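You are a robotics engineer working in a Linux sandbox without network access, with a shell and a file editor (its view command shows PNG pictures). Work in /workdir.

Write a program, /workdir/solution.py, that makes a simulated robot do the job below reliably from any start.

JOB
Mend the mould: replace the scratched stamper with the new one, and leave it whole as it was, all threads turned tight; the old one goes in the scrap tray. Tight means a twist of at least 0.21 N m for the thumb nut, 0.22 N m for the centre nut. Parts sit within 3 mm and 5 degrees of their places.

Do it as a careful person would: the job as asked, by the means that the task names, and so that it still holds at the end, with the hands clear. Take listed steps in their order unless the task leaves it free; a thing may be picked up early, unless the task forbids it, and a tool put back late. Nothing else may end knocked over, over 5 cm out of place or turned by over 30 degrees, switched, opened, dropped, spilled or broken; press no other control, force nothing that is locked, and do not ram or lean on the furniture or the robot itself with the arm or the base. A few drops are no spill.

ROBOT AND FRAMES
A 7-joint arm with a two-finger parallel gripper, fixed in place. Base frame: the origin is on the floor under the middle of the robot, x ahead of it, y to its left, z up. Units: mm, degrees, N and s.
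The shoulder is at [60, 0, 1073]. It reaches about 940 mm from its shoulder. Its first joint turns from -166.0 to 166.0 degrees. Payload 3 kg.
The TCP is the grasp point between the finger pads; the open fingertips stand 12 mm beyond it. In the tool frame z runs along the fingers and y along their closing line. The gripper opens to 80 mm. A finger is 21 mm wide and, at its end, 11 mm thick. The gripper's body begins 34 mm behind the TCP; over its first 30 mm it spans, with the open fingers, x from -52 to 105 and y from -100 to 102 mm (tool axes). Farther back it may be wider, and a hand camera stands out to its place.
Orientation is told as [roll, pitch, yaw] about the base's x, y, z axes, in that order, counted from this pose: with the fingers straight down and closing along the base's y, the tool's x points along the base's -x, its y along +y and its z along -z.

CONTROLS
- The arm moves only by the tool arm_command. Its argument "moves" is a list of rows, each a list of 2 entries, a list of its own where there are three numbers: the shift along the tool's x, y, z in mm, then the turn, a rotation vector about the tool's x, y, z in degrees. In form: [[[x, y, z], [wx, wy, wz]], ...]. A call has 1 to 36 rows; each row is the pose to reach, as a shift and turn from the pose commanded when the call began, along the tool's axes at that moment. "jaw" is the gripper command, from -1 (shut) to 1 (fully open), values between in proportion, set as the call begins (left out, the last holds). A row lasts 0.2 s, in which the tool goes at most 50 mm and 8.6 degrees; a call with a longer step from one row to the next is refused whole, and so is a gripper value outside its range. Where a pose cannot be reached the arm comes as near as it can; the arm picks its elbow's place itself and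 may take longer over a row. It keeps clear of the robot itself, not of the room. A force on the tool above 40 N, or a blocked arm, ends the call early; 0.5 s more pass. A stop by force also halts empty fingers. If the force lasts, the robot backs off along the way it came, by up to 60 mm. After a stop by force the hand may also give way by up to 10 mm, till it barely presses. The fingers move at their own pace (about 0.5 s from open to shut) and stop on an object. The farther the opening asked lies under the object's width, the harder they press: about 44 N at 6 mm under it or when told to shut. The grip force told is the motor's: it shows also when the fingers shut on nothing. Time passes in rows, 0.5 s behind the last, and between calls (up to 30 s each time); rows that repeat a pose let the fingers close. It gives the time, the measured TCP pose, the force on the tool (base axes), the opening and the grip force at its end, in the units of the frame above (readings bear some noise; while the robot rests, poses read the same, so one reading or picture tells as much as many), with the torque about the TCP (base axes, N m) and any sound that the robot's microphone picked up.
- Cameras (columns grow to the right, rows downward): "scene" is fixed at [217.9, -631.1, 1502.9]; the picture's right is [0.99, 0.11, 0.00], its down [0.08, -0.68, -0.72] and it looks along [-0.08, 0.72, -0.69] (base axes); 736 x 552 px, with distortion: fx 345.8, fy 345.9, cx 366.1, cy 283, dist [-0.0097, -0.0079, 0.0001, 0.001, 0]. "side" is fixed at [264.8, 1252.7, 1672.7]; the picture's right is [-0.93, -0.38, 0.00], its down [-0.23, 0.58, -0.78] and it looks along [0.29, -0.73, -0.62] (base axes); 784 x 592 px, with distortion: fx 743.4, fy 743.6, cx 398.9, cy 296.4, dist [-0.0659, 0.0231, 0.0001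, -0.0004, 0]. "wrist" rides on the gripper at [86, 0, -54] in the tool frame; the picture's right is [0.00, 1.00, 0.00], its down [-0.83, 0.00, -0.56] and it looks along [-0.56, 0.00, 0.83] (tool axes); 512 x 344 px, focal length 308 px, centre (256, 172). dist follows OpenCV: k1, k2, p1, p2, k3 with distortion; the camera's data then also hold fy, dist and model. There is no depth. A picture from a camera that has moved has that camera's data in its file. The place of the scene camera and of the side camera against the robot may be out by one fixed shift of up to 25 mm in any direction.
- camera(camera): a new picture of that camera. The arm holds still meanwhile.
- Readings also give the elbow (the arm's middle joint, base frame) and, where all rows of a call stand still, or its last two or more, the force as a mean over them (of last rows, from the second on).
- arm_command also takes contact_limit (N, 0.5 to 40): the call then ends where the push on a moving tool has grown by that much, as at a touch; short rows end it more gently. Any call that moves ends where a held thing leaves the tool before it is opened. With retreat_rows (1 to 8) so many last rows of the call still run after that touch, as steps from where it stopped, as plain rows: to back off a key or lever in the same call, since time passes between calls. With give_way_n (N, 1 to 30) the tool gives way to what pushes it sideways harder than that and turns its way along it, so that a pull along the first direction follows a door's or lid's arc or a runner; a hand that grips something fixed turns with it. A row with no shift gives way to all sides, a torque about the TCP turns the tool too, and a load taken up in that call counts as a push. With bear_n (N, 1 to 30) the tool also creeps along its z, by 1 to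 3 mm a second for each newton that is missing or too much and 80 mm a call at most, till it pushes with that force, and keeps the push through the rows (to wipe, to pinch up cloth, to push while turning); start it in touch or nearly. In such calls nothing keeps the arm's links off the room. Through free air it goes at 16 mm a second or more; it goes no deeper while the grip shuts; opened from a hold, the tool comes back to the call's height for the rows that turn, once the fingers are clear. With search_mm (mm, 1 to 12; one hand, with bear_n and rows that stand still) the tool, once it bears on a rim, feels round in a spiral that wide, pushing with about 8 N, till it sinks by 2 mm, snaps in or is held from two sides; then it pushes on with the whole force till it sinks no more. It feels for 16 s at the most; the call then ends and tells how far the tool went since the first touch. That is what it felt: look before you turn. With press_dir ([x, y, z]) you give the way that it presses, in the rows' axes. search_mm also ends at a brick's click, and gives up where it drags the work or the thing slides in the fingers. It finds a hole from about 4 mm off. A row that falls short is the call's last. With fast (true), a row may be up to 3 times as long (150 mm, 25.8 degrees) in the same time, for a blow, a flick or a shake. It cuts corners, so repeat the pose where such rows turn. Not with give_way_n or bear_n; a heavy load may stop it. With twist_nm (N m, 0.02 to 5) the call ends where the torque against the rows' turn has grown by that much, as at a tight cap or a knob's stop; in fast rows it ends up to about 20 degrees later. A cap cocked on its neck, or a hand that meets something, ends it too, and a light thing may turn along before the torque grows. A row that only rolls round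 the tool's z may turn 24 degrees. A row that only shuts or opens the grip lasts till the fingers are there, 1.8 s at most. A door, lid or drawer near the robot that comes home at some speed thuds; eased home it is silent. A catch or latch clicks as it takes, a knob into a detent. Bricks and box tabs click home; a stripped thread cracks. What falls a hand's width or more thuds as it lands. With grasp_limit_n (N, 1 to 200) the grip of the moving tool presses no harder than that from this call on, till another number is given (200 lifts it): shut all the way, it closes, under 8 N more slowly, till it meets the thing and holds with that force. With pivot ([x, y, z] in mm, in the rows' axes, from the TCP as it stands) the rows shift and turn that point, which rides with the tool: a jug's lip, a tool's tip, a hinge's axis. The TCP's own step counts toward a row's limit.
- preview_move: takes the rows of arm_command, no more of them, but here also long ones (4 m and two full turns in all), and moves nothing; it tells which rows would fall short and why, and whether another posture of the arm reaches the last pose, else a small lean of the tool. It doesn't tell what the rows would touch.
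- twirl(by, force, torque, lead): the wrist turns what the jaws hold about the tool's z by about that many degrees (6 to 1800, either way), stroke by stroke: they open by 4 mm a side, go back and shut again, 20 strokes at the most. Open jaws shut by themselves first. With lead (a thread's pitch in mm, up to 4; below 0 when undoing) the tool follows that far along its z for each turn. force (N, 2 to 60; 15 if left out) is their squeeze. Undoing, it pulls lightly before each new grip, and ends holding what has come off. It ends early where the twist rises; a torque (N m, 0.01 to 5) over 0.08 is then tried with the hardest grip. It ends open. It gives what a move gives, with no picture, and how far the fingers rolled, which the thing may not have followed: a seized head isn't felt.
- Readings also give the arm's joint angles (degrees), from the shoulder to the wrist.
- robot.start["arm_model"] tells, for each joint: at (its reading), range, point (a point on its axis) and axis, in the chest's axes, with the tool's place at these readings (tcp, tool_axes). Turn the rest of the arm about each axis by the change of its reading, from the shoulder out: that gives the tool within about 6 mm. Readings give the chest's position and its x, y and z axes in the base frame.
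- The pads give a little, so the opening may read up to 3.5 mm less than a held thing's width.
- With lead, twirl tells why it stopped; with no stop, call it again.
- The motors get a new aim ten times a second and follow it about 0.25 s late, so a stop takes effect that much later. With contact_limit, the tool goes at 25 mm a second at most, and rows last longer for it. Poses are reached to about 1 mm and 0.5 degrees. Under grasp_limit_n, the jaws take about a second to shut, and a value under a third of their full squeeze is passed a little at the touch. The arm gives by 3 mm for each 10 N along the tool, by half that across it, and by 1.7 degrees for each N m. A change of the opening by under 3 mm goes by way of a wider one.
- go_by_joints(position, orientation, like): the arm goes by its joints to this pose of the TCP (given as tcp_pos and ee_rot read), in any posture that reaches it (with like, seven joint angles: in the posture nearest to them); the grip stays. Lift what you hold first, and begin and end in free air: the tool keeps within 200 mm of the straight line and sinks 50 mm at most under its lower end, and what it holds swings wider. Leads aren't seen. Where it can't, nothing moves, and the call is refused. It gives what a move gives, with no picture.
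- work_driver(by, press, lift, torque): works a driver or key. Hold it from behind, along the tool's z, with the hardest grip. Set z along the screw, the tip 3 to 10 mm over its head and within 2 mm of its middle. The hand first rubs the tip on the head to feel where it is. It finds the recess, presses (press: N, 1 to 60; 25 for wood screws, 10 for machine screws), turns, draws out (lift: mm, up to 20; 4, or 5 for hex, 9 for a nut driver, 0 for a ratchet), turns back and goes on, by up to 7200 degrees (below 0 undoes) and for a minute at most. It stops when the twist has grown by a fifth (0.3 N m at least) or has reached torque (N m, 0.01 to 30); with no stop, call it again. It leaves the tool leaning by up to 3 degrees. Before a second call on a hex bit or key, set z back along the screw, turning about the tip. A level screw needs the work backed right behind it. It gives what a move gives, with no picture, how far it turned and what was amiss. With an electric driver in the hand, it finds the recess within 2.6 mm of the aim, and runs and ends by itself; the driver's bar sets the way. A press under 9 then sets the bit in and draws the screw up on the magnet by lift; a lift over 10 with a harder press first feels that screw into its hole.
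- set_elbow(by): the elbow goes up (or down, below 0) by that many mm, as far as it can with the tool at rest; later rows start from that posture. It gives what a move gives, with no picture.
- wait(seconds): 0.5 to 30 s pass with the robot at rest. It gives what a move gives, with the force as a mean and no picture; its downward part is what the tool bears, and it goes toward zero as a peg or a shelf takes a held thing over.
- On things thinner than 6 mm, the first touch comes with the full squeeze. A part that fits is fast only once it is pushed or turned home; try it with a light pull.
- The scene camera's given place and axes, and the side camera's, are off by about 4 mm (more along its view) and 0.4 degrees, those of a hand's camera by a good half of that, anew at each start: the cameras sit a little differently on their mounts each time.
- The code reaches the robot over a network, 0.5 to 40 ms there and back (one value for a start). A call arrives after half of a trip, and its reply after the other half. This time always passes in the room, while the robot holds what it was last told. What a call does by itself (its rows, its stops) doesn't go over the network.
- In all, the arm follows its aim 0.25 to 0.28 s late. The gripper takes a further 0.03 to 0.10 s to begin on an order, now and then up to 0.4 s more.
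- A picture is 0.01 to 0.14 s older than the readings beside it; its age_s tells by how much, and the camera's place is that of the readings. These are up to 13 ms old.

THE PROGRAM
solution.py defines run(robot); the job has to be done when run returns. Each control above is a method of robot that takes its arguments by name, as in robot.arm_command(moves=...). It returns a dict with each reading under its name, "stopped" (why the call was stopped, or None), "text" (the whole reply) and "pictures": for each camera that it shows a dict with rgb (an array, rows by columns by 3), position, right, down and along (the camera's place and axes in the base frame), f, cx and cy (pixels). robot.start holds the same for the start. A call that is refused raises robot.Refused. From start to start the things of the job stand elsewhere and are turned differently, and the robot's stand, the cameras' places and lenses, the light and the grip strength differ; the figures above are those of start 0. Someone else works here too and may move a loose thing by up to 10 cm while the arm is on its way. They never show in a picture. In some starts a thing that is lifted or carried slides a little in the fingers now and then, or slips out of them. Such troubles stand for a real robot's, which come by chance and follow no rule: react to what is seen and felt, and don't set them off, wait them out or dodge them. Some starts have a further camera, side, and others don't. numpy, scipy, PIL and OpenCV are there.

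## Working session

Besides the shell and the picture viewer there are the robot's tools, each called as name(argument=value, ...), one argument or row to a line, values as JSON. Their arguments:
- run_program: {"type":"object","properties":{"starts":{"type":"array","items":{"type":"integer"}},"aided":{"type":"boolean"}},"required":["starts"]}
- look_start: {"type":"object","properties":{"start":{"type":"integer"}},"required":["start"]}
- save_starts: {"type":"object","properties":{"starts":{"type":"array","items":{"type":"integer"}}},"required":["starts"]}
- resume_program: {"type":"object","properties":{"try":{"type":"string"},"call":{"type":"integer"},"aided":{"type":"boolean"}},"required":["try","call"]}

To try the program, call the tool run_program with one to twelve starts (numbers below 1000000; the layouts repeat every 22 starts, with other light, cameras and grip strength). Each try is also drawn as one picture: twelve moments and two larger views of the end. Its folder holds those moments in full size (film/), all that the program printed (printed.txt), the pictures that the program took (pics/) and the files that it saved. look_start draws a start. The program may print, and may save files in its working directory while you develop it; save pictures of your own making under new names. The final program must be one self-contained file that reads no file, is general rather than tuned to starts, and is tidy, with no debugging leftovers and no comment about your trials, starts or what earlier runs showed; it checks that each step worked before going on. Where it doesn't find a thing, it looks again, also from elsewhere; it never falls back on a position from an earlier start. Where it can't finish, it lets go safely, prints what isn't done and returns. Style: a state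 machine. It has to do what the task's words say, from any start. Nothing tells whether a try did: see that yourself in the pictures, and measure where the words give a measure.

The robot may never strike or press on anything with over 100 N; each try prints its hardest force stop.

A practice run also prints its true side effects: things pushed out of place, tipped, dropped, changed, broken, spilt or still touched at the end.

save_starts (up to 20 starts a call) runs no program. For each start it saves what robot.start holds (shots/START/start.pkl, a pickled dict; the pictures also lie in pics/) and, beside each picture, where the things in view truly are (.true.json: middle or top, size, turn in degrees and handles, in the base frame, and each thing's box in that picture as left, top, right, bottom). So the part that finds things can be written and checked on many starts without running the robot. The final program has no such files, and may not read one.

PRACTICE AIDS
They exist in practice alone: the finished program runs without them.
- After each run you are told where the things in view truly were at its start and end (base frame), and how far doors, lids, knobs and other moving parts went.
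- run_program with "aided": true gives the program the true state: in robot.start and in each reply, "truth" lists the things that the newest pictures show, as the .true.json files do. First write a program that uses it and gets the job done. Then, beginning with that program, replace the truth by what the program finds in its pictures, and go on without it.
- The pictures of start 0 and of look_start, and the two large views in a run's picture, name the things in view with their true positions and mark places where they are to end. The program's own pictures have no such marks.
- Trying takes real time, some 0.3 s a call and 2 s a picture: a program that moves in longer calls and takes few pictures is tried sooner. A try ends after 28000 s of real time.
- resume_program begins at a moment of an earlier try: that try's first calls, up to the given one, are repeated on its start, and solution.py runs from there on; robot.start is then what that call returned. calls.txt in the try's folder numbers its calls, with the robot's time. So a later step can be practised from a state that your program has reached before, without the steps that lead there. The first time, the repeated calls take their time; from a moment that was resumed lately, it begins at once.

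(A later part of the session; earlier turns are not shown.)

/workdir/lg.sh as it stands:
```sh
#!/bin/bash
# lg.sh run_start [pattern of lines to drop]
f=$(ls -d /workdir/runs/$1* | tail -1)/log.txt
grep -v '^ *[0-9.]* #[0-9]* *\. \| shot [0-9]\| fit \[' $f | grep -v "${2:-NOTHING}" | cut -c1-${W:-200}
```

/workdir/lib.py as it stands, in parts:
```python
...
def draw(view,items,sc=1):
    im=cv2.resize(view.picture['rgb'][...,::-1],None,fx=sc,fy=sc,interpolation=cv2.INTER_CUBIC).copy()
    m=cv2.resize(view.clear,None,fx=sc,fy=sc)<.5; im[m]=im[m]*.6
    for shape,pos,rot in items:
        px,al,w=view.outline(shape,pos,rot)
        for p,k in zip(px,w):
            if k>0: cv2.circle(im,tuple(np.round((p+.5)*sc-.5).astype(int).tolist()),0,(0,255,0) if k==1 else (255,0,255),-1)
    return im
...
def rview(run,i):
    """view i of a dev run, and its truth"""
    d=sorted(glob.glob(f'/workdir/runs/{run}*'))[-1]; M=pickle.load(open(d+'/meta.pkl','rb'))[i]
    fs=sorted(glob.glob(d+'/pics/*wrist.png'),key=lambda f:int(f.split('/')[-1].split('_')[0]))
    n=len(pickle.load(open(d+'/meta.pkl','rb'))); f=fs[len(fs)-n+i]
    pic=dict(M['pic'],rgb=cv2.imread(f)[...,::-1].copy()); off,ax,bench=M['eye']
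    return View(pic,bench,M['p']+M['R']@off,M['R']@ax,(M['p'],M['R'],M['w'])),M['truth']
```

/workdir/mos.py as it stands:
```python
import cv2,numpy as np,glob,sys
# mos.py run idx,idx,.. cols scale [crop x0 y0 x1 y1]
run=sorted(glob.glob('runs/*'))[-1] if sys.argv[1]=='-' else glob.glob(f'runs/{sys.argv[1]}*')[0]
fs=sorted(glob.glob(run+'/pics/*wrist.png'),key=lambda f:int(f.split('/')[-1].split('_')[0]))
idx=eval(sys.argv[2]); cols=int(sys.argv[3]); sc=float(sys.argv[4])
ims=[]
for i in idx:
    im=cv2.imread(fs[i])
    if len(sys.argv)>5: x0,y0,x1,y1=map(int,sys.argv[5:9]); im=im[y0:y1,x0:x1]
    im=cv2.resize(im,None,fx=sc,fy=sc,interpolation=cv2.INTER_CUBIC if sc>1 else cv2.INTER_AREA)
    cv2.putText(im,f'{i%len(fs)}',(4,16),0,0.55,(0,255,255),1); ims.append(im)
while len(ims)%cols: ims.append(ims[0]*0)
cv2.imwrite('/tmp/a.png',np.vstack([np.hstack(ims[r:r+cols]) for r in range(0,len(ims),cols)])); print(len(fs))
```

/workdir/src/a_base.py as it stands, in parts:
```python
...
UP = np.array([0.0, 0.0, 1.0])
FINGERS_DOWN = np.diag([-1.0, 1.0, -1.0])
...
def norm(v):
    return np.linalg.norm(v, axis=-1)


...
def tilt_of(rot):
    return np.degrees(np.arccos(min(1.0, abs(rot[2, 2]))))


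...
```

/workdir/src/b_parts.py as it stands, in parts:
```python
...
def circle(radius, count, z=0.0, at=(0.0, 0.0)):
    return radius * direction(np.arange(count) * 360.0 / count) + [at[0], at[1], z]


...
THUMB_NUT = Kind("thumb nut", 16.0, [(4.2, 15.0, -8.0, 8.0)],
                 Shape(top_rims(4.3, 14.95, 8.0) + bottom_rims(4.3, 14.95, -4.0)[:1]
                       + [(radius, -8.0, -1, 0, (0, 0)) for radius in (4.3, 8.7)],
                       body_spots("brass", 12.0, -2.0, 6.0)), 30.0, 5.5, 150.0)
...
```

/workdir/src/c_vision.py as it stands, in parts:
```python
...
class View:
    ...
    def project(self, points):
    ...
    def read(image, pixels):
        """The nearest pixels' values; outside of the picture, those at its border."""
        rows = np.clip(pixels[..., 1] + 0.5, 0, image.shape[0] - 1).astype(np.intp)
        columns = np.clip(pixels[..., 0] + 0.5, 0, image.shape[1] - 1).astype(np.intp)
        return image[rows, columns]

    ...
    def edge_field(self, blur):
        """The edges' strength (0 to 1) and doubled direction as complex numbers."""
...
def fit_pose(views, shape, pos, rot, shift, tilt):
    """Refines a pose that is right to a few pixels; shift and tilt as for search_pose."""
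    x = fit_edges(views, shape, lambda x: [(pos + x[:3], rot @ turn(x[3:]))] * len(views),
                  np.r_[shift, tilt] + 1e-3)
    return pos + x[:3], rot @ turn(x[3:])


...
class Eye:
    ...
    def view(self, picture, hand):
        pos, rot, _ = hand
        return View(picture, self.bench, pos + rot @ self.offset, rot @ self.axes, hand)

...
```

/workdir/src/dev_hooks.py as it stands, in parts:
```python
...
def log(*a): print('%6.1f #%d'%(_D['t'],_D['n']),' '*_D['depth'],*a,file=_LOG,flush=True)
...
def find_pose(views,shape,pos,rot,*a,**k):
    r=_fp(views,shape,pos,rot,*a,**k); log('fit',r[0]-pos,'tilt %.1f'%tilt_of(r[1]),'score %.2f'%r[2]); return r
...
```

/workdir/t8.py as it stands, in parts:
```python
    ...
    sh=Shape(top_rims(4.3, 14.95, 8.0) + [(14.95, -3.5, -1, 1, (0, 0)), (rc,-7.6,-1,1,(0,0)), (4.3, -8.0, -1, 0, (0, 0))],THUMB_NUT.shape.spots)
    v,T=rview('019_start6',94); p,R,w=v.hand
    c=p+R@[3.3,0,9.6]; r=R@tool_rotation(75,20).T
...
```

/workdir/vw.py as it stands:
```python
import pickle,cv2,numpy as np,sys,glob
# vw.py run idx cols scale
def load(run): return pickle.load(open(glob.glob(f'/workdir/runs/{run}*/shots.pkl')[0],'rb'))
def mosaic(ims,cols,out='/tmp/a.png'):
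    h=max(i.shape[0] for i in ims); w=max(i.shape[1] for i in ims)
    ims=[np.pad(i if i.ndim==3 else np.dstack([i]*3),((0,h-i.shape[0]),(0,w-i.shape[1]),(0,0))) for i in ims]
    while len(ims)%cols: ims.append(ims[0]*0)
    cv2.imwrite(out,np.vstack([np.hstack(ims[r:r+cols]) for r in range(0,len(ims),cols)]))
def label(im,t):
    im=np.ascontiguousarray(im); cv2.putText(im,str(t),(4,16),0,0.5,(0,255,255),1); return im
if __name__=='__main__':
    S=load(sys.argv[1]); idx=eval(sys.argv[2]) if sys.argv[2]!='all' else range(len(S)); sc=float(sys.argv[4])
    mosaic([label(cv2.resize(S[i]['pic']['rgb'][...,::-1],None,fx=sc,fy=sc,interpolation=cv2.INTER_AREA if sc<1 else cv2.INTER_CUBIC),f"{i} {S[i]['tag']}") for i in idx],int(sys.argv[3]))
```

```bash
cd /workdir; ls runs/020_start{6,9,21}/map*; python3 - <<'E'
import cv2,glob,numpy as np
ims=[]
for s in (6,9,21):
    f=sorted(glob.glob(f'/workdir/runs/020_start{s}/map*.png'),key=lambda f:int(f.split('map')[-1][:-4]))[-1]
    ims.append(cv2.resize(cv2.imread(f)[90:340,10:360],None,fx=1.5,fy=1.5,interpolation=cv2.INTER_NEAREST))
cv2.imwrite('/tmp/a.png',np.hstack(ims))
E
./lg.sh 020_start9; grep -h BREAK runs/020*/log.txt; grep -h "CYCLE [fs]" runs/020*/log.txt | cut -c1-80 | awk '{print $4,$5}' | sort | uniq -c
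```

```text
runs/020_start21/map335.png
runs/020_start6/map465.png
runs/020_start6/map553.png
runs/020_start9/map30.png
   0.0 #0  > survey
   0.0 #0   > find_mould
  27.2 #16   < find_mould ([467.8 550.3 780. ] yaw0/0 _) eye [ 87.8  -0.3 -56.7] bench (131.94557189941406, -0.08036947250366211) yaw 0.03 ERR [-0.2  0.3  0. ] true tilt 0 yaw -90.0
  27.2 #16   > survey _
  52.7 #24   < survey [379.8 266.3 746.5] 
  52.7 #24   > locate new stamper
  56.6 #26   < locate None [379.5 265.2 746.5] tilt 0.0 yaw 0.0 flat True ERR [-0.5  1.2  0. ] true tilt 0 yaw 171.0
  56.6 #26   > find_tray
  59.4 #28   < find_tray None (array([667.8, 284.3, 740. ]), 90.0, array([234., 222.]))
  59.4 #28   > choose_spot clamp ring
  59.4 #28    !! choose_spot GiveUp the bench has no room for the clamp ring
  59.4 #28  > free_hand
  62.6 #30  cpu 11.931854879
 948.0 #581   BREAK centre nut [-0.49, -0.38, -0.08, -0.2, -0.11, -0.04, 0.02, 0.03, 0.04, -0.04]
1454.1 #885   BREAK thumb nut 1 [-0.45, -0.52, -0.18, -0.1, -0.15, -0.2, -0.13, -0.17, -0.19, -0.13]
1194.1 #854   BREAK centre nut [-0.22, -0.07, -0.36, -0.55, -0.7, -0.52, -0.5, -0.44, -0.14, -0.26]
1780.4 #1257   BREAK thumb nut 1 [-0.46, -0.18, -0.38, -0.1, -0.3, -0.06, -0.22, -0.06, -0.16, -0.09]
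 971.6 #582   BREAK centre nut [-0.44, -0.32, -0.28, 0.0, -0.1, 0.02, 0.02, -0.01, -0.02, 0.01]
     16 seated True
```

View /tmp/a.png

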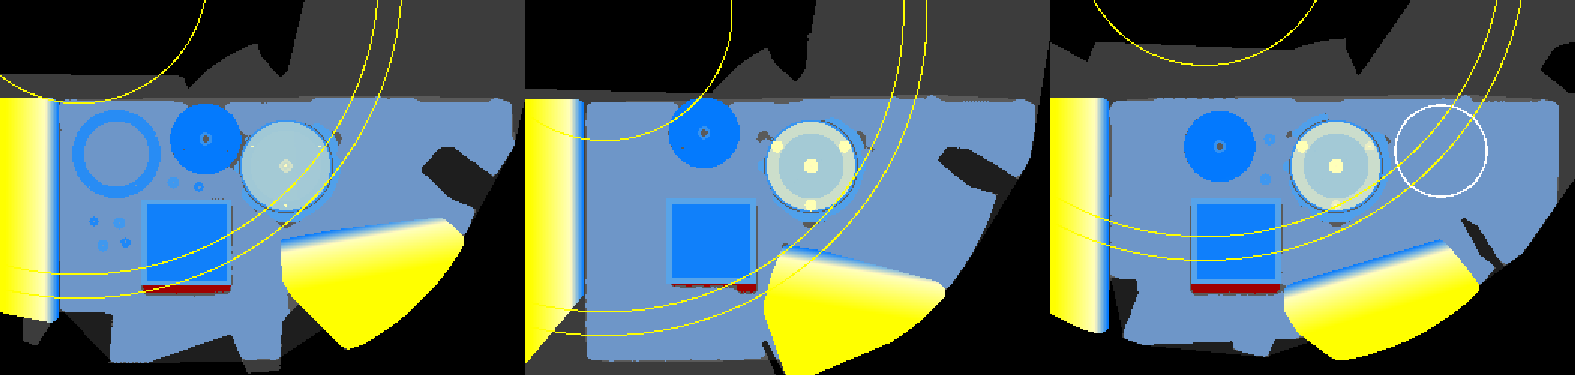

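```bash
cd /workdir && python3 mos.py 020_start9 '[8,9,10,11]' 4 0.75; ./lg.sh 020_start21 | sed -n 48,82p; grep -B3 -m1 "fingers met" runs/020_start21/log.txt | cut -c1-260
```

```text
15
 258.4 #140    > lift thumb nut 2
 258.4 #140     > draw_up
 259.4 #141     < draw_up True 
 259.4 #141     > measure_load
 259.4 #142     < measure_load _ thumb nut 2 in hand [ 0.6 -0.3  5.1] tilt 0.0 yaw -0.0 ERR [0.5 0.2 1.3] true tilt 0 yaw -11.0
 259.4 #142   > park_load
 259.4 #142    > choose_spot thumb nut 2
 259.4 #142    < choose_spot [596.2 173.6 740.1] 
 265.7 #143    > measure_load
 265.7 #144    < measure_load _ thumb nut 2 in hand [ 0.3 -0.3  5.3] tilt 0.0 yaw 165.0 ERR [-0.5 -0.3 -0.1] true tilt 0 yaw 155.0
 265.7 #144    > is_bare _ [596.2 173.6 740.1] 23.0
 265.7 #144    < is_bare True 
 265.7 #144    > set_down [596.4 174.  753.4] yaw28/0
 268.1 #145     > let_go
 271.0 #147   > locate thumb nut 2
 273.9 #150    > guesses thumb nut 2 _
 273.9 #150    < guesses ([595.9 172.1 748.1] [691.9 160.1 764.1] [607.9 250.1 823.1]) 
 273.9 #150    > examine thumb nut 2 [595.9 172.1 748.1] 17.95
 278.9 #154    < examine True [595.9 173.6 748.1] tilt 0.0 yaw 0.0 flat True ERR [-0.1 -0.4  0.1] true tilt 0 yaw 155.0
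 278.9 #154   < locate None [595.9 173.6 748.1] tilt 0.0 yaw 0.0 flat True ERR [-0.1 -0.4  0.1] true tilt 0 yaw 155.0
 278.9 #154   > park thumb nut 2
 278.9 #154    > choose_spot thumb nut 2
 278.9 #154    < choose_spot [596.2 173.6 740.1] 
 278.9 #154    > choose_grasp thumb nut 2 [596.2 173.6 748.1] ..
 278.9 #154    < choose_grasp ([595.9 173.6 753.6] yaw30/0 42.0) 
 278.9 #154    > take thumb nut 2 [595.9 173.6 753.6] yaw30/0 42.0
 283.4 #156     !! take Trouble the fingers met something on their way down
 283.4 #156  > free_hand
 286.6 #158  > unscrew_thumb_nuts
 286.6 #158   > locate thumb nut 2
 287.6 #160   < locate None [595.9 173.7 748.1] tilt 0.0 yaw 0.0 flat True ERR [-0.1 -0.3  0.1] true tilt 0 yaw 155.0
 287.6 #160   > park thumb nut 2
 287.6 #160    > choose_spot thumb nut 2
 287.6 #160    < choose_spot [596.2 173.6 740.1] 
 287.6 #160    > choose_grasp thumb nut 2 [596.2 173.6 748.1] ..
 278.9 #154    > take thumb nut 2 [595.9 173.6 753.6] yaw30/0 42.0
 281.8 #155     . 9 [ 12.6   1.7  67.7   3.3  -7.6 -47. ]  -> [597.2, 172.6, 780.0] [0.2, 0.0, 30.2] F [-1.3, 0.5, 0.8]  T [0.01, 0.0, 0.05] w 42.3 0.0 
 283.4 #156     . 7 [ 0.   0.1 26.5  0.  -0.   0. ] {'contact_limit': 5.0} -> [596.9, 173.9, 767.7] [0.3, -0.1, 30.1] F [-0.6, -1.2, 0.7]  T [0.06, -0.04, 0.03] w 42.3 0.1 stopped in row 5: CONTACT
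 283.4 #156     !! take Trouble the fingers met something on their way down
```

View /tmp/a.png

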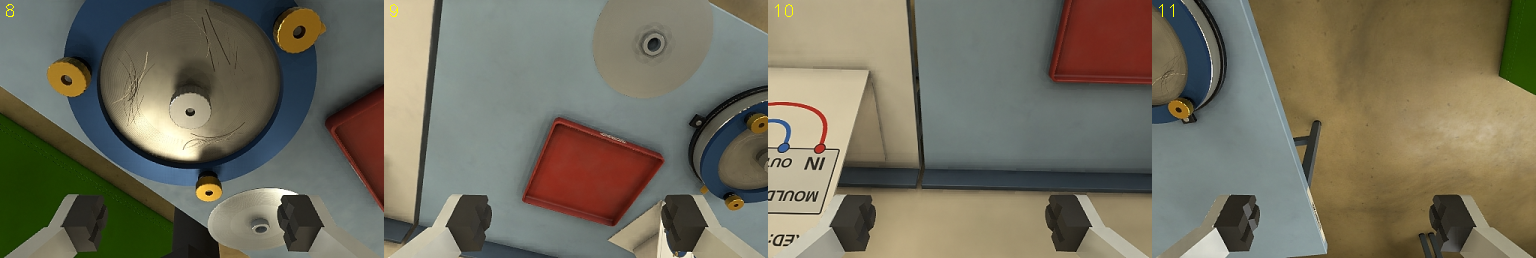

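```bash
cd /workdir && grep -A3 "265.7 #144    > set_down" runs/020_start21/log.txt | cut -c1-260;  grep -B1 "fingers met" runs/020_start21/log.txt | grep CONTACT | sed 's/.*-> //' | cut -c1-100 | head -14; ls runs/020_start21/film | head -40
```

```text
 265.7 #144    > set_down [596.4 174.  753.4] yaw28/0
 268.1 #145     . 8 [ 0.3 -0.  38.8 -0.   0.  -0. ] {'contact_limit': 5.0} -> [595.9, 173.7, 771.4] [0.2, -0.1, 28.5] F [-0.7, -1.1, 0.8]  T [0.15, -0.03, 0.02] w 28.9 40.8 stopped in row 8: CONTACT
 268.1 #145     > let_go
 269.4 #146      . 3 [0. 0. 0. 0. 0. 0.] {'jaw': 0.050000000000000044} -> [595.8, 173.6, 771.6] [0.2, 0.3, 28.9] F [-0.86, -0.95, 0.62] m T [0.12, 0.0, 0.05] w 42.3 0.2 
[596.9, 173.9, 767.7] [0.3, -0.1, 30.1] F [-0.6, -1.2, 0.7]  T [0.06, -0.04, 0.03] w 42.3 0.1 stoppe
[596.3, 174.0, 768.1] [0.1, 0.2, 30.0] F [0.4, -0.6, -0.6]  T [0.05, 0.0, 0.0] w 41.8 0.0 stopped in
[597.1, 173.7, 768.3] [0.2, 0.1, 30.1] F [-0.1, -1.2, 1.2]  T [0.09, -0.02, 0.0] w 42.3 0.1 stopped 
[596.0, 173.0, 764.9] [-0.2, -0.1, 30.2] F [0.1, -0.3, 0.6]  T [0.02, -0.01, -0.01] w 41.9 0.1 stopp
[595.3, 174.1, 767.1] [-0.1, -0.3, 29.8] F [-3.5, -3.4, 5.8]  T [0.69, -0.19, 0.19] w 41.9 0.1 stopp
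[596.4, 172.2, 767.6] [0.3, -0.1, 29.9] F [-1.5, -3.0, 1.9]  T [0.24, -0.03, 0.08] w 42.1 0.0 stoppe
[595.4, 172.5, 766.0] [0.3, -0.1, 30.0] F [-1.0, -1.0, 0.9]  T [0.16, -0.04, 0.07] w 42.1 0.0 stoppe
[594.5, 172.6, 763.9] [-0.1, -0.4, 30.1] F [0.1, -1.1, 0.8]  T [0.09, 0.01, 0.01] w 41.9 0.0 stopped
[595.2, 173.7, 767.1] [0.0, -0.1, 30.0] F [0.7, 0.0, 0.6]  T [0.02, 0.01, 0.0] w 42.0 0.0 stopped in
[595.0, 173.5, 766.4] [0.2, 0.2, 29.9] F [0.4, -0.6, 0.1]  T [0.02, -0.03, -0.01] w 42.3 0.2 stopped
[595.5, 172.7, 766.7] [0.2, 0.1, 29.8] F [-1.1, -1.4, 1.1]  T [0.13, -0.03, 0.02] w 42.1 0.1 stopped
[594.8, 173.9, 767.2] [0.1, 0.1, 30.0] F [-0.2, 0.2, 0.5]  T [0.0, 0.04, 0.0] w 41.8 0.0 stopped in 
[595.9, 173.6, 765.9] [0.3, -0.1, 29.9] F [-1.0, -1.8, 2.6]  T [0.26, -0.03, 0.06] w 41.9 0.1 stoppe
[595.7, 173.1, 768.3] [-0.1, -0.2, 30.0] F [-0.3, 0.8, 1.4]  T [0.03, 0.04, 0.0] w 42.2 0.0 stopped 
00_0s.png
01_24s.png
02_62s.png
03_85s.png
04_106s.png
05_135s.png
06_171s.png
07_214s.png
08_268s.png
09_333s.png
10_412s.png
11_502s.png
```

```bash
cd /workdir && W=190 ./lg.sh 020_start4 'draw_up\|> measure_load\|> hover\|is_bare\|choose_spot\|> choose_grasp' | awk '/> screw_on_thumb_nuts/{f=1} f' | awk '/locate thumb nut 3/{g=1} g' | head -75
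```

```text
1339.4 #803   > locate thumb nut 3
1343.8 #805   < locate None [483.1 -17.1 748.5] tilt 0.0 yaw -0.2 flat True ERR [-0.9 -1.1  0.5] true tilt 180 yaw 45.0
1343.8 #805   > fetch thumb nut 3 [466.  309.5 807.5] .. (0.0)
1343.8 #805    < choose_grasp ([483.1 -17.1 754. ] yaw15/0 42.0) 
1343.8 #805    > take thumb nut 3 [483.1 -17.1 754. ] yaw15/0 42.0
1349.0 #808     > lift thumb nut 3
1351.1 #810      < measure_load _ thumb nut 3 in hand [-0.9 -0.   8.8] tilt 0.0 yaw -0.1 ERR [ 0.3  0.2 -2.4] true tilt 180 yaw 45.0
1351.1 #810   > start_thread thumb nut 3 Strokes(lean=0.0, least=np.float64(-95.0), most=np.float64(185.0))
1358.3 #813     < measure_load _ thumb nut 3 in hand [-0.6 -0.1  8.6] tilt 0.0 yaw -152.7 ERR [ 0.3  0.6 -3.3] true tilt 180 yaw -108.0
1359.4 #814    < hover ([466.5 309.9 816. ] yaw-138/0) 
1364.4 #818     < measure_load _ thumb nut 3 in hand [-0.6 -0.   8.5] tilt 0.0 yaw -152.7 ERR [ 1.  -0.5 -3.5] true tilt 180 yaw -108.0
1365.5 #819    < hover ([466.4 309.8 816. ] yaw-138/0) 
1370.5 #823     < measure_load _ thumb nut 3 in hand [-0.5 -0.1  8.5] tilt 0.0 yaw -152.7 ERR [ 0.1  0.6 -2.5] true tilt 180 yaw -108.0
1371.5 #824    < hover ([466.4 309.8 816. ] yaw-138/0) 
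1376.5 #828     < measure_load _ thumb nut 3 in hand [-0.6 -0.   8.6] tilt 0.0 yaw -152.7 ERR [-0.   0.4 -3.6] true tilt 180 yaw -108.0
1377.6 #829    < hover ([466.5 309.9 816.1] yaw-138/0) 
1382.6 #833     < measure_load _ thumb nut 3 in hand [-0.6 -0.1  8.6] tilt 0.0 yaw -152.7 ERR [ 0.1  0.5 -2.5] true tilt 180 yaw -108.0
1383.6 #834    < hover ([466.5 309.8 816. ] yaw-138/0) 
1388.6 #838     < measure_load _ thumb nut 3 in hand [-0.6 -0.1  8.5] tilt 0.0 yaw -152.7 ERR [ 1.   0.5 -2.5] true tilt 180 yaw -108.0
1389.7 #839    < hover ([466.5 309.8 816. ] yaw-138/0) 
1393.0 #840    > park_load
1400.5 #843     < measure_load _ thumb nut 3 in hand [-0.9 -0.   8.8] tilt 0.0 yaw -2.7 ERR [-0.5 -0.4 -2.9] true tilt 180 yaw 42.0
1400.5 #843     > set_down [481.3 -16.7 757.3] yaw12/0
1405.6 #845      > let_go
1408.5 #847    !! start_thread Trouble the thread of the thumb nut 3 does not take
1408.5 #847  > free_hand
1411.7 #849  > screw_on_thumb_nuts
1411.7 #849   > plan thumb nut 3
1411.7 #849   < plan Strokes(lean=0.0, least=np.float64(-95.0), most=np.float64(185.0)) 
1411.7 #849   > locate thumb nut 3
1412.9 #851   < locate None [481.6 -16.6 748.5] tilt 0.0 yaw -2.7 flat True 
1412.9 #851   > fetch thumb nut 3 [466.  309.5 807.5] .. (0.0)
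1412.9 #851    < choose_grasp ([481.6 -16.6 754. ] yaw12/0 42.0) 
1412.9 #851    > take thumb nut 3 [481.6 -16.6 754. ] yaw12/0 42.0
1418.8 #855     > lift thumb nut 3
1420.9 #857      < measure_load _ thumb nut 3 in hand [-0.5 -0.   9.4] tilt 0.0 yaw -2.7 ERR [ 1.2  0.5 -2.5] true tilt 180 yaw 42.0
1420.9 #857   > start_thread thumb nut 3 Strokes(lean=0.0, least=np.float64(-95.0), most=np.float64(185.0))
1428.3 #860     < measure_load _ thumb nut 3 in hand [-0.1 -0.1  9.1] tilt 0.0 yaw -152.7 ERR [ 0.3 -0.3 -3.2] true tilt 179 yaw -108.0
1429.4 #861    < hover ([466.2 309.5 816.6] yaw-138/0) 
1434.4 #865     < measure_load _ thumb nut 3 in hand [-0.1 -0.   9.1] tilt 0.0 yaw -152.7 ERR [ 0.  -0.6 -2.6] true tilt 180 yaw -108.0
1435.5 #866    < hover ([466.1 309.6 816.6] yaw-138/0) 
1440.5 #870     < measure_load _ thumb nut 3 in hand [0.  0.  8.9] tilt 0.0 yaw -152.7 ERR [ 0.2 -0.4 -3.3] true tilt 180 yaw -107.0
1441.7 #871    < hover ([466.  309.5 816.4] yaw-138/0) 
1446.7 #875     < measure_load _ thumb nut 3 in hand [0.  0.  8.9] tilt 0.0 yaw -152.7 ERR [ 0.9 -0.5 -2.5] true tilt 180 yaw -107.0
1447.7 #876    < hover ([466.  309.5 816.4] yaw-138/0) 
1452.7 #880     < measure_load _ thumb nut 3 in hand [-0.1 -0.1  9.1] tilt 0.0 yaw -152.7 ERR [-0.1  0.4 -2.6] true tilt 179 yaw -107.0
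1453.8 #881    < hover ([466.1 309.5 816.6] yaw-138/0) 
1458.8 #885     < measure_load _ thumb nut 3 in hand [-0.1 -0.1  9.1] tilt 0.0 yaw -152.7 ERR [-0.  -0.5 -2.5] true tilt 179 yaw -107.0
1459.8 #886    < hover ([466.1 309.5 816.5] yaw-138/0) 
1463.2 #887    > park_load
1470.6 #890     < measure_load _ thumb nut 3 in hand [-0.3  0.   9.3] tilt 0.0 yaw -2.7 ERR [ 0.3  0.6 -2.8] true tilt 180 yaw 43.0
1470.6 #890     > set_down [481.8 -16.6 757.8] yaw12/0
1475.8 #892      > let_go
1478.7 #894    !! start_thread Trouble the thread of the thumb nut 3 does not take
1478.7 #894  > free_hand
1481.9 #896  > screw_on_thumb_nuts
1481.9 #896   > plan thumb nut 3
1481.9 #896   < plan Strokes(lean=0.0, least=np.float64(-95.0), most=np.float64(185.0)) 
1481.9 #896   > locate thumb nut 3
1483.0 #898   < locate None [480.6 -16.2 748.5] tilt 0.0 yaw -2.6 flat True ERR [-0.4 -0.2  0.5] true tilt 180 yaw 43.0
1483.0 #898   > fetch thumb nut 3 [466.  309.5 807.5] .. (0.0)
1483.0 #898    < choose_grasp ([480.6 -16.2 754. ] yaw12/0 42.0) 
1483.0 #898    > take thumb nut 3 [480.6 -16.2 754. ] yaw12/0 42.0
1488.8 #902     > lift thumb nut 3
1490.7 #904      < measure_load _ thumb nut 3 in hand [-1.6 -0.   9.6] tilt 0.0 yaw -2.7 ERR [ 0.1  0.3 -3.5] true tilt 180 yaw 43.0
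1490.7 #904   > start_thread thumb nut 3 Strokes(lean=0.0, least=np.float64(-95.0), most=np.float64(185.0))
1498.2 #907     < measure_load _ thumb nut 3 in hand [-1.3 -0.1  9.3] tilt 0.0 yaw -152.7 ERR [ 0.2  0.7 -3.2] true tilt 180 yaw -107.0
1499.2 #908    < hover ([467.  310.3 816.8] yaw-138/0) 
1504.3 #912     < measure_load _ thumb nut 3 in hand [-1.2  0.   9.2] tilt 0.0 yaw -152.7 ERR [ 0.2  0.5 -3.4] true tilt 180 yaw -107.0
1505.4 #913    < hover ([466.9 310.3 816.7] yaw-138/0) 
1510.4 #917     < measure_load _ thumb nut 3 in hand [-1.3  0.1  9.3] tilt 0.0 yaw -152.7 ERR [ 0.9  0.4 -3.6] true tilt 180 yaw -107.0
1511.5 #918    < hover ([466.9 310.4 816.8] yaw-138/0) 
1516.5 #922     < measure_load _ thumb nut 3 in hand [-1.3  0.   9.3] tilt 0.0 yaw -152.7 ERR [-0.   0.5 -3.5] true tilt 180 yaw -107.0
1517.5 #923    < hover ([467.  310.4 816.8] yaw-138/0) 
1522.5 #927     < measure_load _ thumb nut 3 in hand [-1.3 -0.   9.3] tilt 0.0 yaw -152.7 ERR [-0.   0.5 -2.6] true tilt 180 yaw -107.0
```

```bash
cd /workdir && grep -B14 -A12 "passed its limit" runs/020_start13/log.txt | grep -v 'shot\|fit \[' | cut -c1-250 | head -40
```

```text
1228.4 #880       . 14 [  0.1   0.2 -26.4   0.   -0.    0. ] {'contact_limit': 5.0} -> [658.6, 20.4, 784.3] [0.6, 0.4, -34.9] F [-0.4, 0.1, -3.9]  T [0.41, -0.29, -0.03] w 29.0 38.2 
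1228.4 #880      < draw_up True 
1228.4 #880      > measure_load
1228.4 #881      < measure_load _ clamp ring in hand [  -0.8 -102.3   10.1] tilt 1.6 yaw -45.9 ERR [ 1.3 -1.1  0. ] true tilt 2 yaw -136.0
1228.4 #881   > slip_on clamp ring
1228.4 #881    > hover clamp ring yaw-35/0
1229.7 #882     . 1 [ 0.   0.  -1.7 -0.   0.   0. ]  -> [656.8, 20.6, 787.4] [0.6, 0.4, -34.9] F [0.0, -0.2, -4.4]  T [0.42, -0.29, 0.01] w 29.0 37.9 
1234.8 #883     . 23 [323.9 359.8 -43.8   0.7  -1.1 -46.2]  -> [595.1, 486.4, 827.7] [-2.2, 0.4, 9.3] F [-10.4, -29.5, -8.2]  T [0.04, 0.27, -0.9] w 31.0 38.1 
1234.8 #883     > measure_load
1234.8 #884     < measure_load _ clamp ring in hand [   9.2 -100.8   24.6] tilt 6.3 yaw -7.7 ERR [ 0.3 -1.5  0. ] true tilt 6 yaw -98.0
1236.1 #885     . 2 [-2.9 14.3 -5.4  5.5 -3.6 -7.9]  -> [596.4, 488.8, 833.2] [-4.4, 0.0, 11.2] F [-1.1, -1.4, 6.5]  T [0.03, 0.06, -0.02] w 0.0 18.5 stopped in row 2: the force on the tool passed its limit at 46 N (the readings are from after the st
1236.1 #885     !! hover Dropped the part has slipped out of the fingers
1236.1 #885  > free_hand
1237.9 #886   . 3 [0. 0. 0. 0. 0. 0.] {'jaw': -0.7} -> [596.6, 489.7, 835.0] [-4.3, 0.0, 11.2] F [0.25, -0.31, 2.2] m T [0.03, 0.04, 0.0] w 12.0 0.0 
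1239.8 #887   . 7 [ -0.   -2.7 -34.9   0.   -0.   -0. ] {'contact_limit': 12.0} -> [595.2, 486.2, 862.0] [-4.1, -0.2, 11.4] F [0.5, -0.1, 0.5]  T [-0.03, 0.0, 0.01] w 12.1 0.1 
1239.8 #887  > fit_ring
1239.8 #887   > locate clamp ring
1242.4 #888    . 10 [  51.4 -134.2 -208.1   -2.     9.2  -24.1]  -> [567.0, 361.8, 1078.8] [0.1, 9.8, 35.2] F [-0.5, 0.3, -0.7]  T [-0.03, -0.01, -0.03] w 12.1 0.0 
1242.4 #889    > guesses clamp ring _
1242.4 #889    < guesses ([597.3 384.5 801.5]) 
1242.4 #889    > examine clamp ring [597.3 384.5 801.5] 35.21
1244.7 #890     . 7 [ -4.1 -21.8   6.4   5.5  -1.8 -34.6]  -> [582.3, 343.6, 1072.5] [0.2, 8.1, 70.5] F [-0.1, 0.3, 0.4]  T [0.02, -0.01, 0.03] w 12.1 0.0 
```

```bash
cd /workdir && for s in 4 0 13; do echo "== $s"; grep -B1 -A40 "Dropped" runs/020_start$s/log.txt | grep "Dropped\|left the tool\|< examine\|< guesses\|w 0\.0" | cut -c1-250 | head -24; done; W=170 ./lg.sh 020_start4 'draw_up\|> measure_load\|> hover\|is_bare\|choose_spot\|> choose_grasp' | tail -14
```

```text
== 4
 371.7 #204    . 36 [-28.  169.2  33.7  -0.1   0.1 279.5]  -> [489.8, 273.8, 825.9] [0.0, -0.1, 154.1] F [0.1, -0.7, 0.3]  T [0.05, 0.01, 0.04] w 0.1 31.7 stopped in row 11: the held thing left the tool
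 371.7 #204    !! park_load Dropped the part has slipped out of the fingers
 379.1 #208    < guesses ([427.3 165.6 749.5]) 
 384.0 #212    < examine True [421.3 161.2 747.6] tilt 8.3 yaw -0.1 flat False ERR [ 1.3 -0.8 -1.4] true tilt 180 yaw 3.0
1221.9 #737       !! draw_up Dropped the part has slipped out of the fingers
1227.4 #741    < guesses ([555.9  36.9 748.5] [555.9  30.9 748.5]) 
1232.3 #745    < examine True [557.4  38.6 748.5] tilt 0.0 yaw -0.1 flat True ERR [0.4 0.6 0.5] true tilt 0 yaw 95.0
1630.3 #997       . 8 [ -0.   0. -28.   0.   0.   0.] {'contact_limit': 8.0} -> [479.6, -16.9, 781.2] [0.3, -0.1, 12.3] F [-0.7, -0.7, -0.1]  T [0.01, -0.05, -0.03] w 0.0 30.2 stopped in row 8: the held thing left the tool
1630.3 #997       !! draw_up Dropped the part has slipped out of the fingers
1635.8 #1001    < guesses ([482.1 -12.3 748.5] [479.1 -15.3 748.5]) 
1640.7 #1005    < examine True [482.4 -13.6 743.5] tilt 6.0 yaw 0.0 flat False ERR [ 0.4 -0.6 -4.5] true tilt 180 yaw 56.0
1640.7 #1005   < locate None [482.4 -13.6 743.5] tilt 6.0 yaw 0.0 flat False ERR [ 0.4 -0.6 -4.5] true tilt 180 yaw 56.0
1789.4 #1104     . 31 [-193.5  319.1   35.8    0.     0.1  225. ]  -> [531.0, -23.8, 806.3] [0.1, -0.2, 17.1] F [-0.1, 0.4, 1.1]  T [0.01, 0.01, 0.0] w 0.0 33.0 stopped in row 29: the held thing left the tool
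1789.4 #1104     !! park_load Dropped the part has slipped out of the fingers
1794.5 #1108    < guesses ([524.8  56.2 748.5] [521.8  53.2 748.5]) 
1799.5 #1112    < examine True [527.1  56.9 744.8] tilt 5.3 yaw -0.1 flat False ERR [ 1.1 -0.1 -3.2] true tilt 180 yaw 64.0
== 0
1306.4 #791       . 7 [  0.  -0. -28.   0.  -0.  -0.] {'contact_limit': 8.0} -> [524.2, 210.4, 782.4] [-0.1, 0.0, 44.9] F [-0.1, -0.2, -0.5]  T [0.0, 0.0, 0.02] w 0.0 33.6 
1306.4 #791       !! draw_up Dropped the part has slipped out of the fingers
1311.5 #795    < guesses ([521.9 217.3 748.1] [584.9 538.3 768.1] [593.9 568.3 748.1]) 
1316.5 #799    < examine True [522.7 218.4 748.1] tilt 0.0 yaw -0.0 flat True ERR [-0.3  1.4  0.1] true tilt 0 yaw -120.0
== 13
1236.1 #885     . 2 [-2.9 14.3 -5.4  5.5 -3.6 -7.9]  -> [596.4, 488.8, 833.2] [-4.4, 0.0, 11.2] F [-1.1, -1.4, 6.5]  T [0.03, 0.06, -0.02] w 0.0 18.5 stopped in row 2: the force on the tool passed its limit at 46 N (the readings are from after the st
1236.1 #885     !! hover Dropped the part has slipped out of the fingers
1242.4 #889    < guesses ([597.3 384.5 801.5]) 
1247.4 #893    < examine True [599.9 381.4 798.9] tilt 8.3 yaw -9.5 flat False ERR [-0.1 -0.6 -1.1] true tilt 8 yaw -100.0
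3020.4 #1929    < choose_grasp ([553.6 -12.6 754. ] yaw12/0 42.0) 
3020.4 #1929    > take thumb nut 3 [553.6 -12.6 754. ] yaw12/0 42.0
3026.2 #1933     > lift thumb nut 3
3028.2 #1935      < measure_load _ thumb nut 3 in hand [-0.2  0.   9.4] tilt 0.0 yaw -17.7 ERR [-0.2 -0.5 -3.4] true tilt 180 yaw 27.0
3028.2 #1935   > start_thread thumb nut 3 Strokes(lean=0.0, least=np.float64(-95.0), most=np.float64(185.0))
3035.7 #1938     < measure_load _ thumb nut 3 in hand [ 0.1 -0.   9.2] tilt 0.0 yaw -167.7 ERR [ 0.2  0.8 -3.2] true tilt 180 yaw -123.0
3036.9 #1939    < hover ([466.  309.4 816.7] yaw-138/0) 
3043.7 #1941    > comes_off
3044.8 #1942    < comes_off False 
3044.8 #1942   < start_thread -3.96 
3044.8 #1942   > run_down thumb nut 3 Strokes(lean=0.0, least=np.float64(-95.0), most=np.float64(185.0)) -3.96
3209.0 #2032    !! run_down Trouble the thumb nut 3 does not come home
3209.0 #2032  > free_hand
3213.2 #2035  cpu 137.99689729
```

```bash
cd /workdir && grep "shot" runs/020_start4/log.txt | awk '$2=="#210"||$2=="#212"||$2=="#805"||$2=="#810"||$2=="#743"||$2=="#745"||$2=="#1003"||$2=="#1005"'; cat > t9.py <<'E'
from lib import *
import re
L=open('runs/020_start4/log.txt').read(); idx={int(a):int(b) for a,b in re.findall(r'#(\d+) +shot (\d+)',L)}
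ims=[]
for pair in ((210,212),(1003,1005),(743,745),(805,),(810,)):
    V=[rview('020_start4',idx[n]) for n in pair]; views=[v for v,_ in V]; p=views[0].hand[0]
    t=min([t for t in V[-1][1] if t['name']=='thumb nut'],key=lambda t:norm(np.array(t['centre'])-p)); c=np.array(t['centre'])
    res=[find_pose(views,THUMB_NUT.shape,c,r,(6,6,8 if len(views)>1 else 3),(10,10,0) if len(views)>1 else (0,0,0)) for r in (np.eye(3),FINGERS_DOWN)]
    print(pair,t['tilt'],[(r[0]-c,round(tilt_of(r[1]),1),round(r[2],2)) for r in res])
    v=views[0]; x,y=(v.project(c)*4).astype(int); r=res[t['tilt']>90]
    ims.append(np.pad(draw(v,[(THUMB_NUT.shape,r[0],r[1])],4),((200,200),(200,200),(0,0)))[y+30:y+370,x+40:x+360])
cv2.imwrite('/tmp/a.png',np.hstack(ims))
E
python3 t9.py
```

```text
 381.2 #210     shot 22
 384.0 #212     shot 23
1229.5 #743     shot 95
1232.3 #745     shot 96
1343.8 #805    shot 100
1351.1 #810       shot 101
1637.9 #1003     shot 138
1640.7 #1005     shot 139
(210, 212) 180 [(array([ 1.33, -0.64, -1.29]), np.float64(8.7), 0.81), (array([ 0.57, -0.66, -0.91]), np.float64(4.1), 0.84)]
(1003, 1005) 180 [(array([ 0.37, -0.54, -4.48]), np.float64(6.3), 0.92), (array([ 0.5 , -0.56, -1.1 ]), np.float64(1.6), 0.85)]
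(743, 745) 0 [(array([0.24, 0.54, 0.82]), np.float64(2.7), 0.9), (array([0.27, 0.65, 3.53]), np.float64(5.8), 0.69)]
(805,) 180 [(array([ 0.53, -1.14, -3.24]), np.float64(0.0), 0.78), (array([ 0.11, -1.08,  1.02]), np.float64(0.0), 0.8)]
(810,) 180 [(array([ 0.32,  0.2 , -2.49]), np.float64(0.0), 0.69), (array([ 2.27,  0.77, -0.52]), np.float64(0.0), 0.86)]
```

View /tmp/a.png

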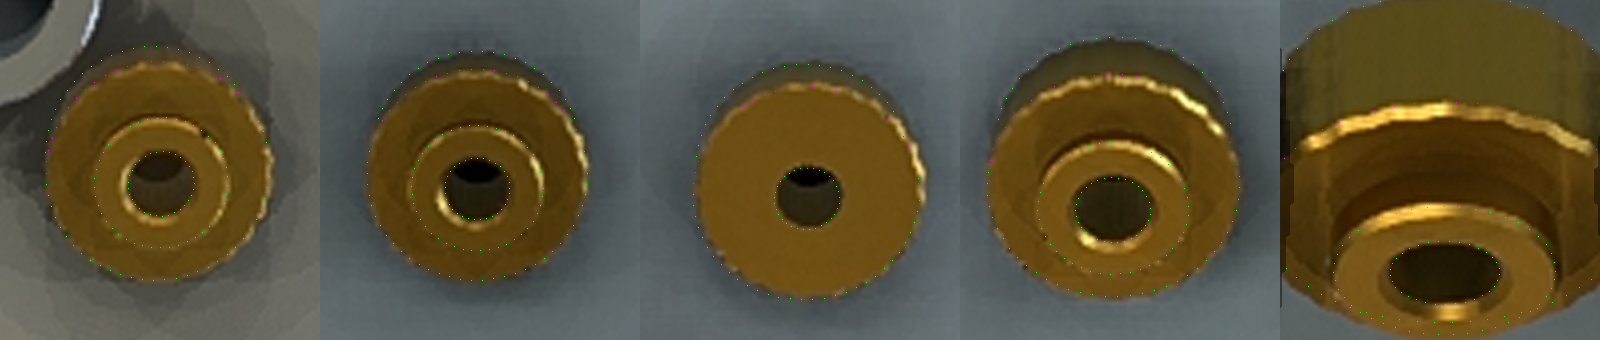

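```bash
cd /workdir && cat > t10.py <<'E'
from lib import *
COL=circle(8.7,48,-7.6); TAN=np.cross(UP,circle(1,48))
def ev(view,pos,rot,blur):
    p=pos+COL@rot.T; px=view.project(p); al=(view.project(p+.1*TAN@rot.T)-px)@[1,1j]; al/=abs(al)
    return (view.read(view.edge_field(blur),px)*np.conj(al)**2).real.mean()
out={0:[],180:[]}
for run in ('020_start4','020_start0','020_start13','019_start6'):
    M=pickle.load(open(glob.glob(f'runs/{run}*')[0]+'/meta.pkl','rb')); n=0
    for i,m in enumerate(M):
        if i<10 or (run=='020_start4' and i>140 and i%9): continue
        cam=m['p']+m['R']@m['eye'][0]; ax=m['R']@m['eye'][1][:,2]
        T=[t for t in m['truth'] if t['name']=='thumb nut' and norm(np.array(t['centre'])-cam)<190 and (np.array(t['centre'])-cam)@ax>.88*norm(np.array(t['centre'])-cam) and (t['tilt']<4 or t['tilt']>176) and tilt_of(m['R'])<12]
        if not T: continue
        n+=1
        if T[0]['tilt']<4 and n%2: continue
        v,_=rview(run,i); t=T[0]; c=np.array(t['centre']); up=t['tilt']<90
        pos,rot,s=find_pose([v],THUMB_NUT.shape,c-(0 if up else 4)*UP,np.eye(3),(3,3,1),(0,0,0))
        p2,r2=fit_pose([v],THUMB_NUT.shape,pos+4*UP,FINGERS_DOWN,(1,1,1),(0,0,0))
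        out[0 if up else 180].append([ev(v,p2,r2,0),ev(v,p2,r2,1.),ev(v,pos+4*UP,r2,1.),ev(v,pos,rot,1.),s])
for k in out:
    a=np.array(out[k]); print(k,len(a)); print(np.percentile(a,[0,10,50,90,100],axis=0))
E
python3 t10.py
```

```text
0 41
[[-0.04 -0.03 -0.02 -0.04  0.56]
 [ 0.    0.01  0.01  0.02  0.91]
 [ 0.02  0.05  0.06  0.13  0.93]
 [ 0.4   0.44  0.46  0.22  0.96]
 [ 0.48  0.5   0.5   0.26  0.98]]
180 65
[[ 0.42  0.58  0.6  -0.01  0.57]
 [ 0.46  0.68  0.66  0.04  0.62]
 [ 0.64  0.72  0.7   0.09  0.66]
 [ 0.75  0.8   0.76  0.15  0.81]
 [ 0.77  0.82  0.81  0.26  0.93]]
```

```bash
cd /workdir && python3 - <<'E'
s=open('t10.py').read()
s=s.replace("return (view.read(view.edge_field(blur),px)*np.conj(al)**2).real.mean()","e=(view.read(view.edge_field(blur),px)*np.conj(al)**2).real; return e")
s=s.replace("[ev(v,p2,r2,0),ev(v,p2,r2,1.),ev(v,pos+4*UP,r2,1.),ev(v,pos,rot,1.),s]","[(e:=ev(v,p2,r2,1.)).mean(),np.median(e),np.percentile(e,30),np.percentile(e,20),norm(v.pos-pos),s]")
s+="\na=np.array(out[0]); print(a[a[:,0]>.3]); a=np.array(out[180]); print(a[a[:,4]>130])"
open('t10.py','w').write(s)
E
python3 t10.py | head -50
```

```text
0 41
[[ -0.03  -0.    -0.04  -0.07  96.23   0.56]
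 [  0.01   0.    -0.01  -0.02  97.93   0.91]
 [  0.05   0.01  -0.    -0.   150.2    0.93]
 [  0.44   0.37   0.07   0.01 186.34   0.96]
 [  0.5    0.48   0.26   0.13 190.3    0.98]]
180 65
[[  0.58   0.57   0.4    0.34 108.77   0.57]
 [  0.68   0.69   0.54   0.4  109.24   0.62]
 [  0.72   0.8    0.64   0.53 110.07   0.66]
 [  0.8    0.89   0.73   0.62 154.72   0.81]
 [  0.82   0.93   0.76   0.69 176.32   0.93]]
[[  0.49   0.47   0.26   0.02 107.01   0.96]
 [  0.37   0.03   0.     0.   171.96   0.94]
 [  0.4    0.18   0.01   0.   159.35   0.93]
 [  0.5    0.38   0.    -0.   152.1    0.92]
 [  0.44   0.36   0.07  -0.   106.7    0.95]
 [  0.39   0.37   0.09  -0.03 106.4    0.96]
 [  0.4    0.39   0.26   0.13 103.83   0.93]
 [  0.49   0.48   0.25   0.09 106.8    0.94]
 [  0.45   0.26   0.03   0.   150.2    0.92]
 [  0.31   0.25   0.07   0.01 103.4    0.56]
 [  0.35   0.14   0.02   0.01 179.68   0.94]]
[[  0.68   0.69   0.56   0.45 174.04   0.81]
 [  0.75   0.77   0.69   0.62 174.3    0.87]
 [  0.68   0.65   0.54   0.5  175.93   0.91]
 [  0.72   0.74   0.6    0.54 175.05   0.92]
 [  0.7    0.71   0.58   0.52 154.23   0.78]
 [  0.65   0.67   0.58   0.46 154.61   0.81]
 [  0.65   0.65   0.51   0.4  153.9    0.81]
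 [  0.69   0.63   0.56   0.48 154.8    0.8 ]
 [  0.62   0.57   0.43   0.39 176.32   0.93]
 [  0.73   0.69   0.64   0.59 175.82   0.88]]
```

```bash
cd /workdir && cat > tg.py <<'E'
import re,sys,glob
for f in sorted(glob.glob(f'runs/{sys.argv[1]}*/log.txt')):
    on=0; out=''
    for l in open(f):
        if '> tighten ' in l: on=len(l.split('>')[0])-len(l.split()[1]); print(out) if out else 0; out=f[9:16]+' '+l.split('tighten')[1].strip()+': '; continue
        if 'BREAK' in l: out+=' BREAK'; on=0
        if on and re.search(r'[<>] (?!plan)',l): on=0
        m=on and re.search(r'\. (\d+) \[(.*?)\] *(\{.*?\})? *-> .*T \[.*?, .*?, (.*?)\] w (\S+) (\S+)',l)
        if m and float(m[6])>10:
            a=float(m[2].split()[-1]); out+=('|' if m[3] else '' if a>0 else '=' if a==0 else '-:')+m[4].replace('0.','.')+' '
        if 'sound' in l or 'crack' in l: out+='SOUND'
    print(out)
E
python3 tg.py 020 | cut -c1-220; grep -hi "sound\|heard\|thud\|click\|crack" runs/020*/log.txt | sed 's/.* w [0-9.]* [0-9.]* //' | sort | uniq -c
```

```text
start0/ centre nut:  BREAK
start0/ centre nut: 
start0/ thumb nut 1:  BREAK
start0/ thumb nut 1: 
start0/ thumb nut 2: 
start0/ thumb nut 3: 
start13 centre nut:  BREAK
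start13 centre nut: 
start13 thumb nut 1:  BREAK
start13 thumb nut 1: 
start13 thumb nut 2: 
start13 thumb nut 3: 

start4/ centre nut:  BREAK
start4/ centre nut: 
```

```bash
cd /workdir && sed -i "s/\[<>\] (?!plan)',l): on=0/^ *[0-9.]+ #[0-9]+ +[<>] (?!plan)',l): on=0/" tg.py && python3 tg.py 020 | cut -c1-220
```

```text
start0/ centre nut: |-.32 .44 =.3 .57 =.31 |.09 -:-.49 -:-.38 -:-.08 -:-.2 -:-.11 -:-.04 -:.02 -:.03 -:.04 -:-.04  BREAK
start0/ centre nut: |.06 -.03 .05 .03 .29 .05 .12 .0 .53 =.44 
start0/ thumb nut 1: |.1 .51 =.27 .25 .21 .08 -.07 .52 =.13 .52 =.49 |-.1 -:-.45 -:-.52 -:-.18 -:-.1 -:-.15 -:-.2 -:-.13 -:-.17 -:-.19 -:-.13  BREAK
start0/ thumb nut 1: |-.01 .02 .2 .3 .37 =.07 .43 =.3 .31 .53 =.27 .42 =.29 .28 .31 .02 .11 .52 =.18 .42 =.05 .27 .2 .15 .06 |-.06 .35 =.35 
start0/ thumb nut 2: |.04 .14 .14 .27 .31 .25 .55 =.44 
start0/ thumb nut 3: |.04 .15 .25 .33 =.18 .44 =.24 .36 =.08 .21 .12 -.02 .42 =.33 
start13 centre nut: |-.19 .15 .05 .55 =.12 .72 =.19 .73 =.4 |-.1 -:-.22 -:-.07 -:-.36 -:-.55 -:-.7 -:-.52 -:-.5 -:-.44 -:-.14 -:-.26  BREAK
start13 centre nut: |.01 .18 .41 =.18 .57 =.46 
start13 thumb nut 1: |.05 .19 .08 .08 .35 =-.02 .45 =.04 .41 =.12 .44 =.12 .41 =.37 |-.14 -:-.46 -:-.18 -:-.38 -:-.1 -:-.3 -:-.06 -:-.22 -:-.06 -:-.16 -:-.09  BREAK
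start13 thumb nut 1: |.04 .04 .14 .22 .26 .36 =.15 .43 =.1 .55 =.21 .43 =.42 
start13 thumb nut 2: |-.05 .24 .23 .27 .21 .11 .06 .34 =.21 .4 =.19 .53 =.42 
start13 thumb nut 3: |-.03 .11 .23 .25 .39 =.04 .39 =.18 .48 =.17 .42 =.06 .33 =.28 .14 .13 .05 .39 =.13 .41 =.22 .43 =.07 .32 .11 -.05 .32 |-.05 .38 =.22 .38 =.1 .31 .17 .09 .21 .49 =.16 .42 =.25 .08 .22 .12 .17 .49 =.3

start4/ centre nut: |.0 .06 .08 .25 .39 =.23 .3 .11 .52 =.4 |-.11 -:-.44 -:-.32 -:-.28 -:.0 -:-.1 -:.02 -:.02 -:-.01 -:-.02 -:.01  BREAK
start4/ centre nut: |.02 -.07 -.01 .09 .15 .14 .24 .42 =.37 
```

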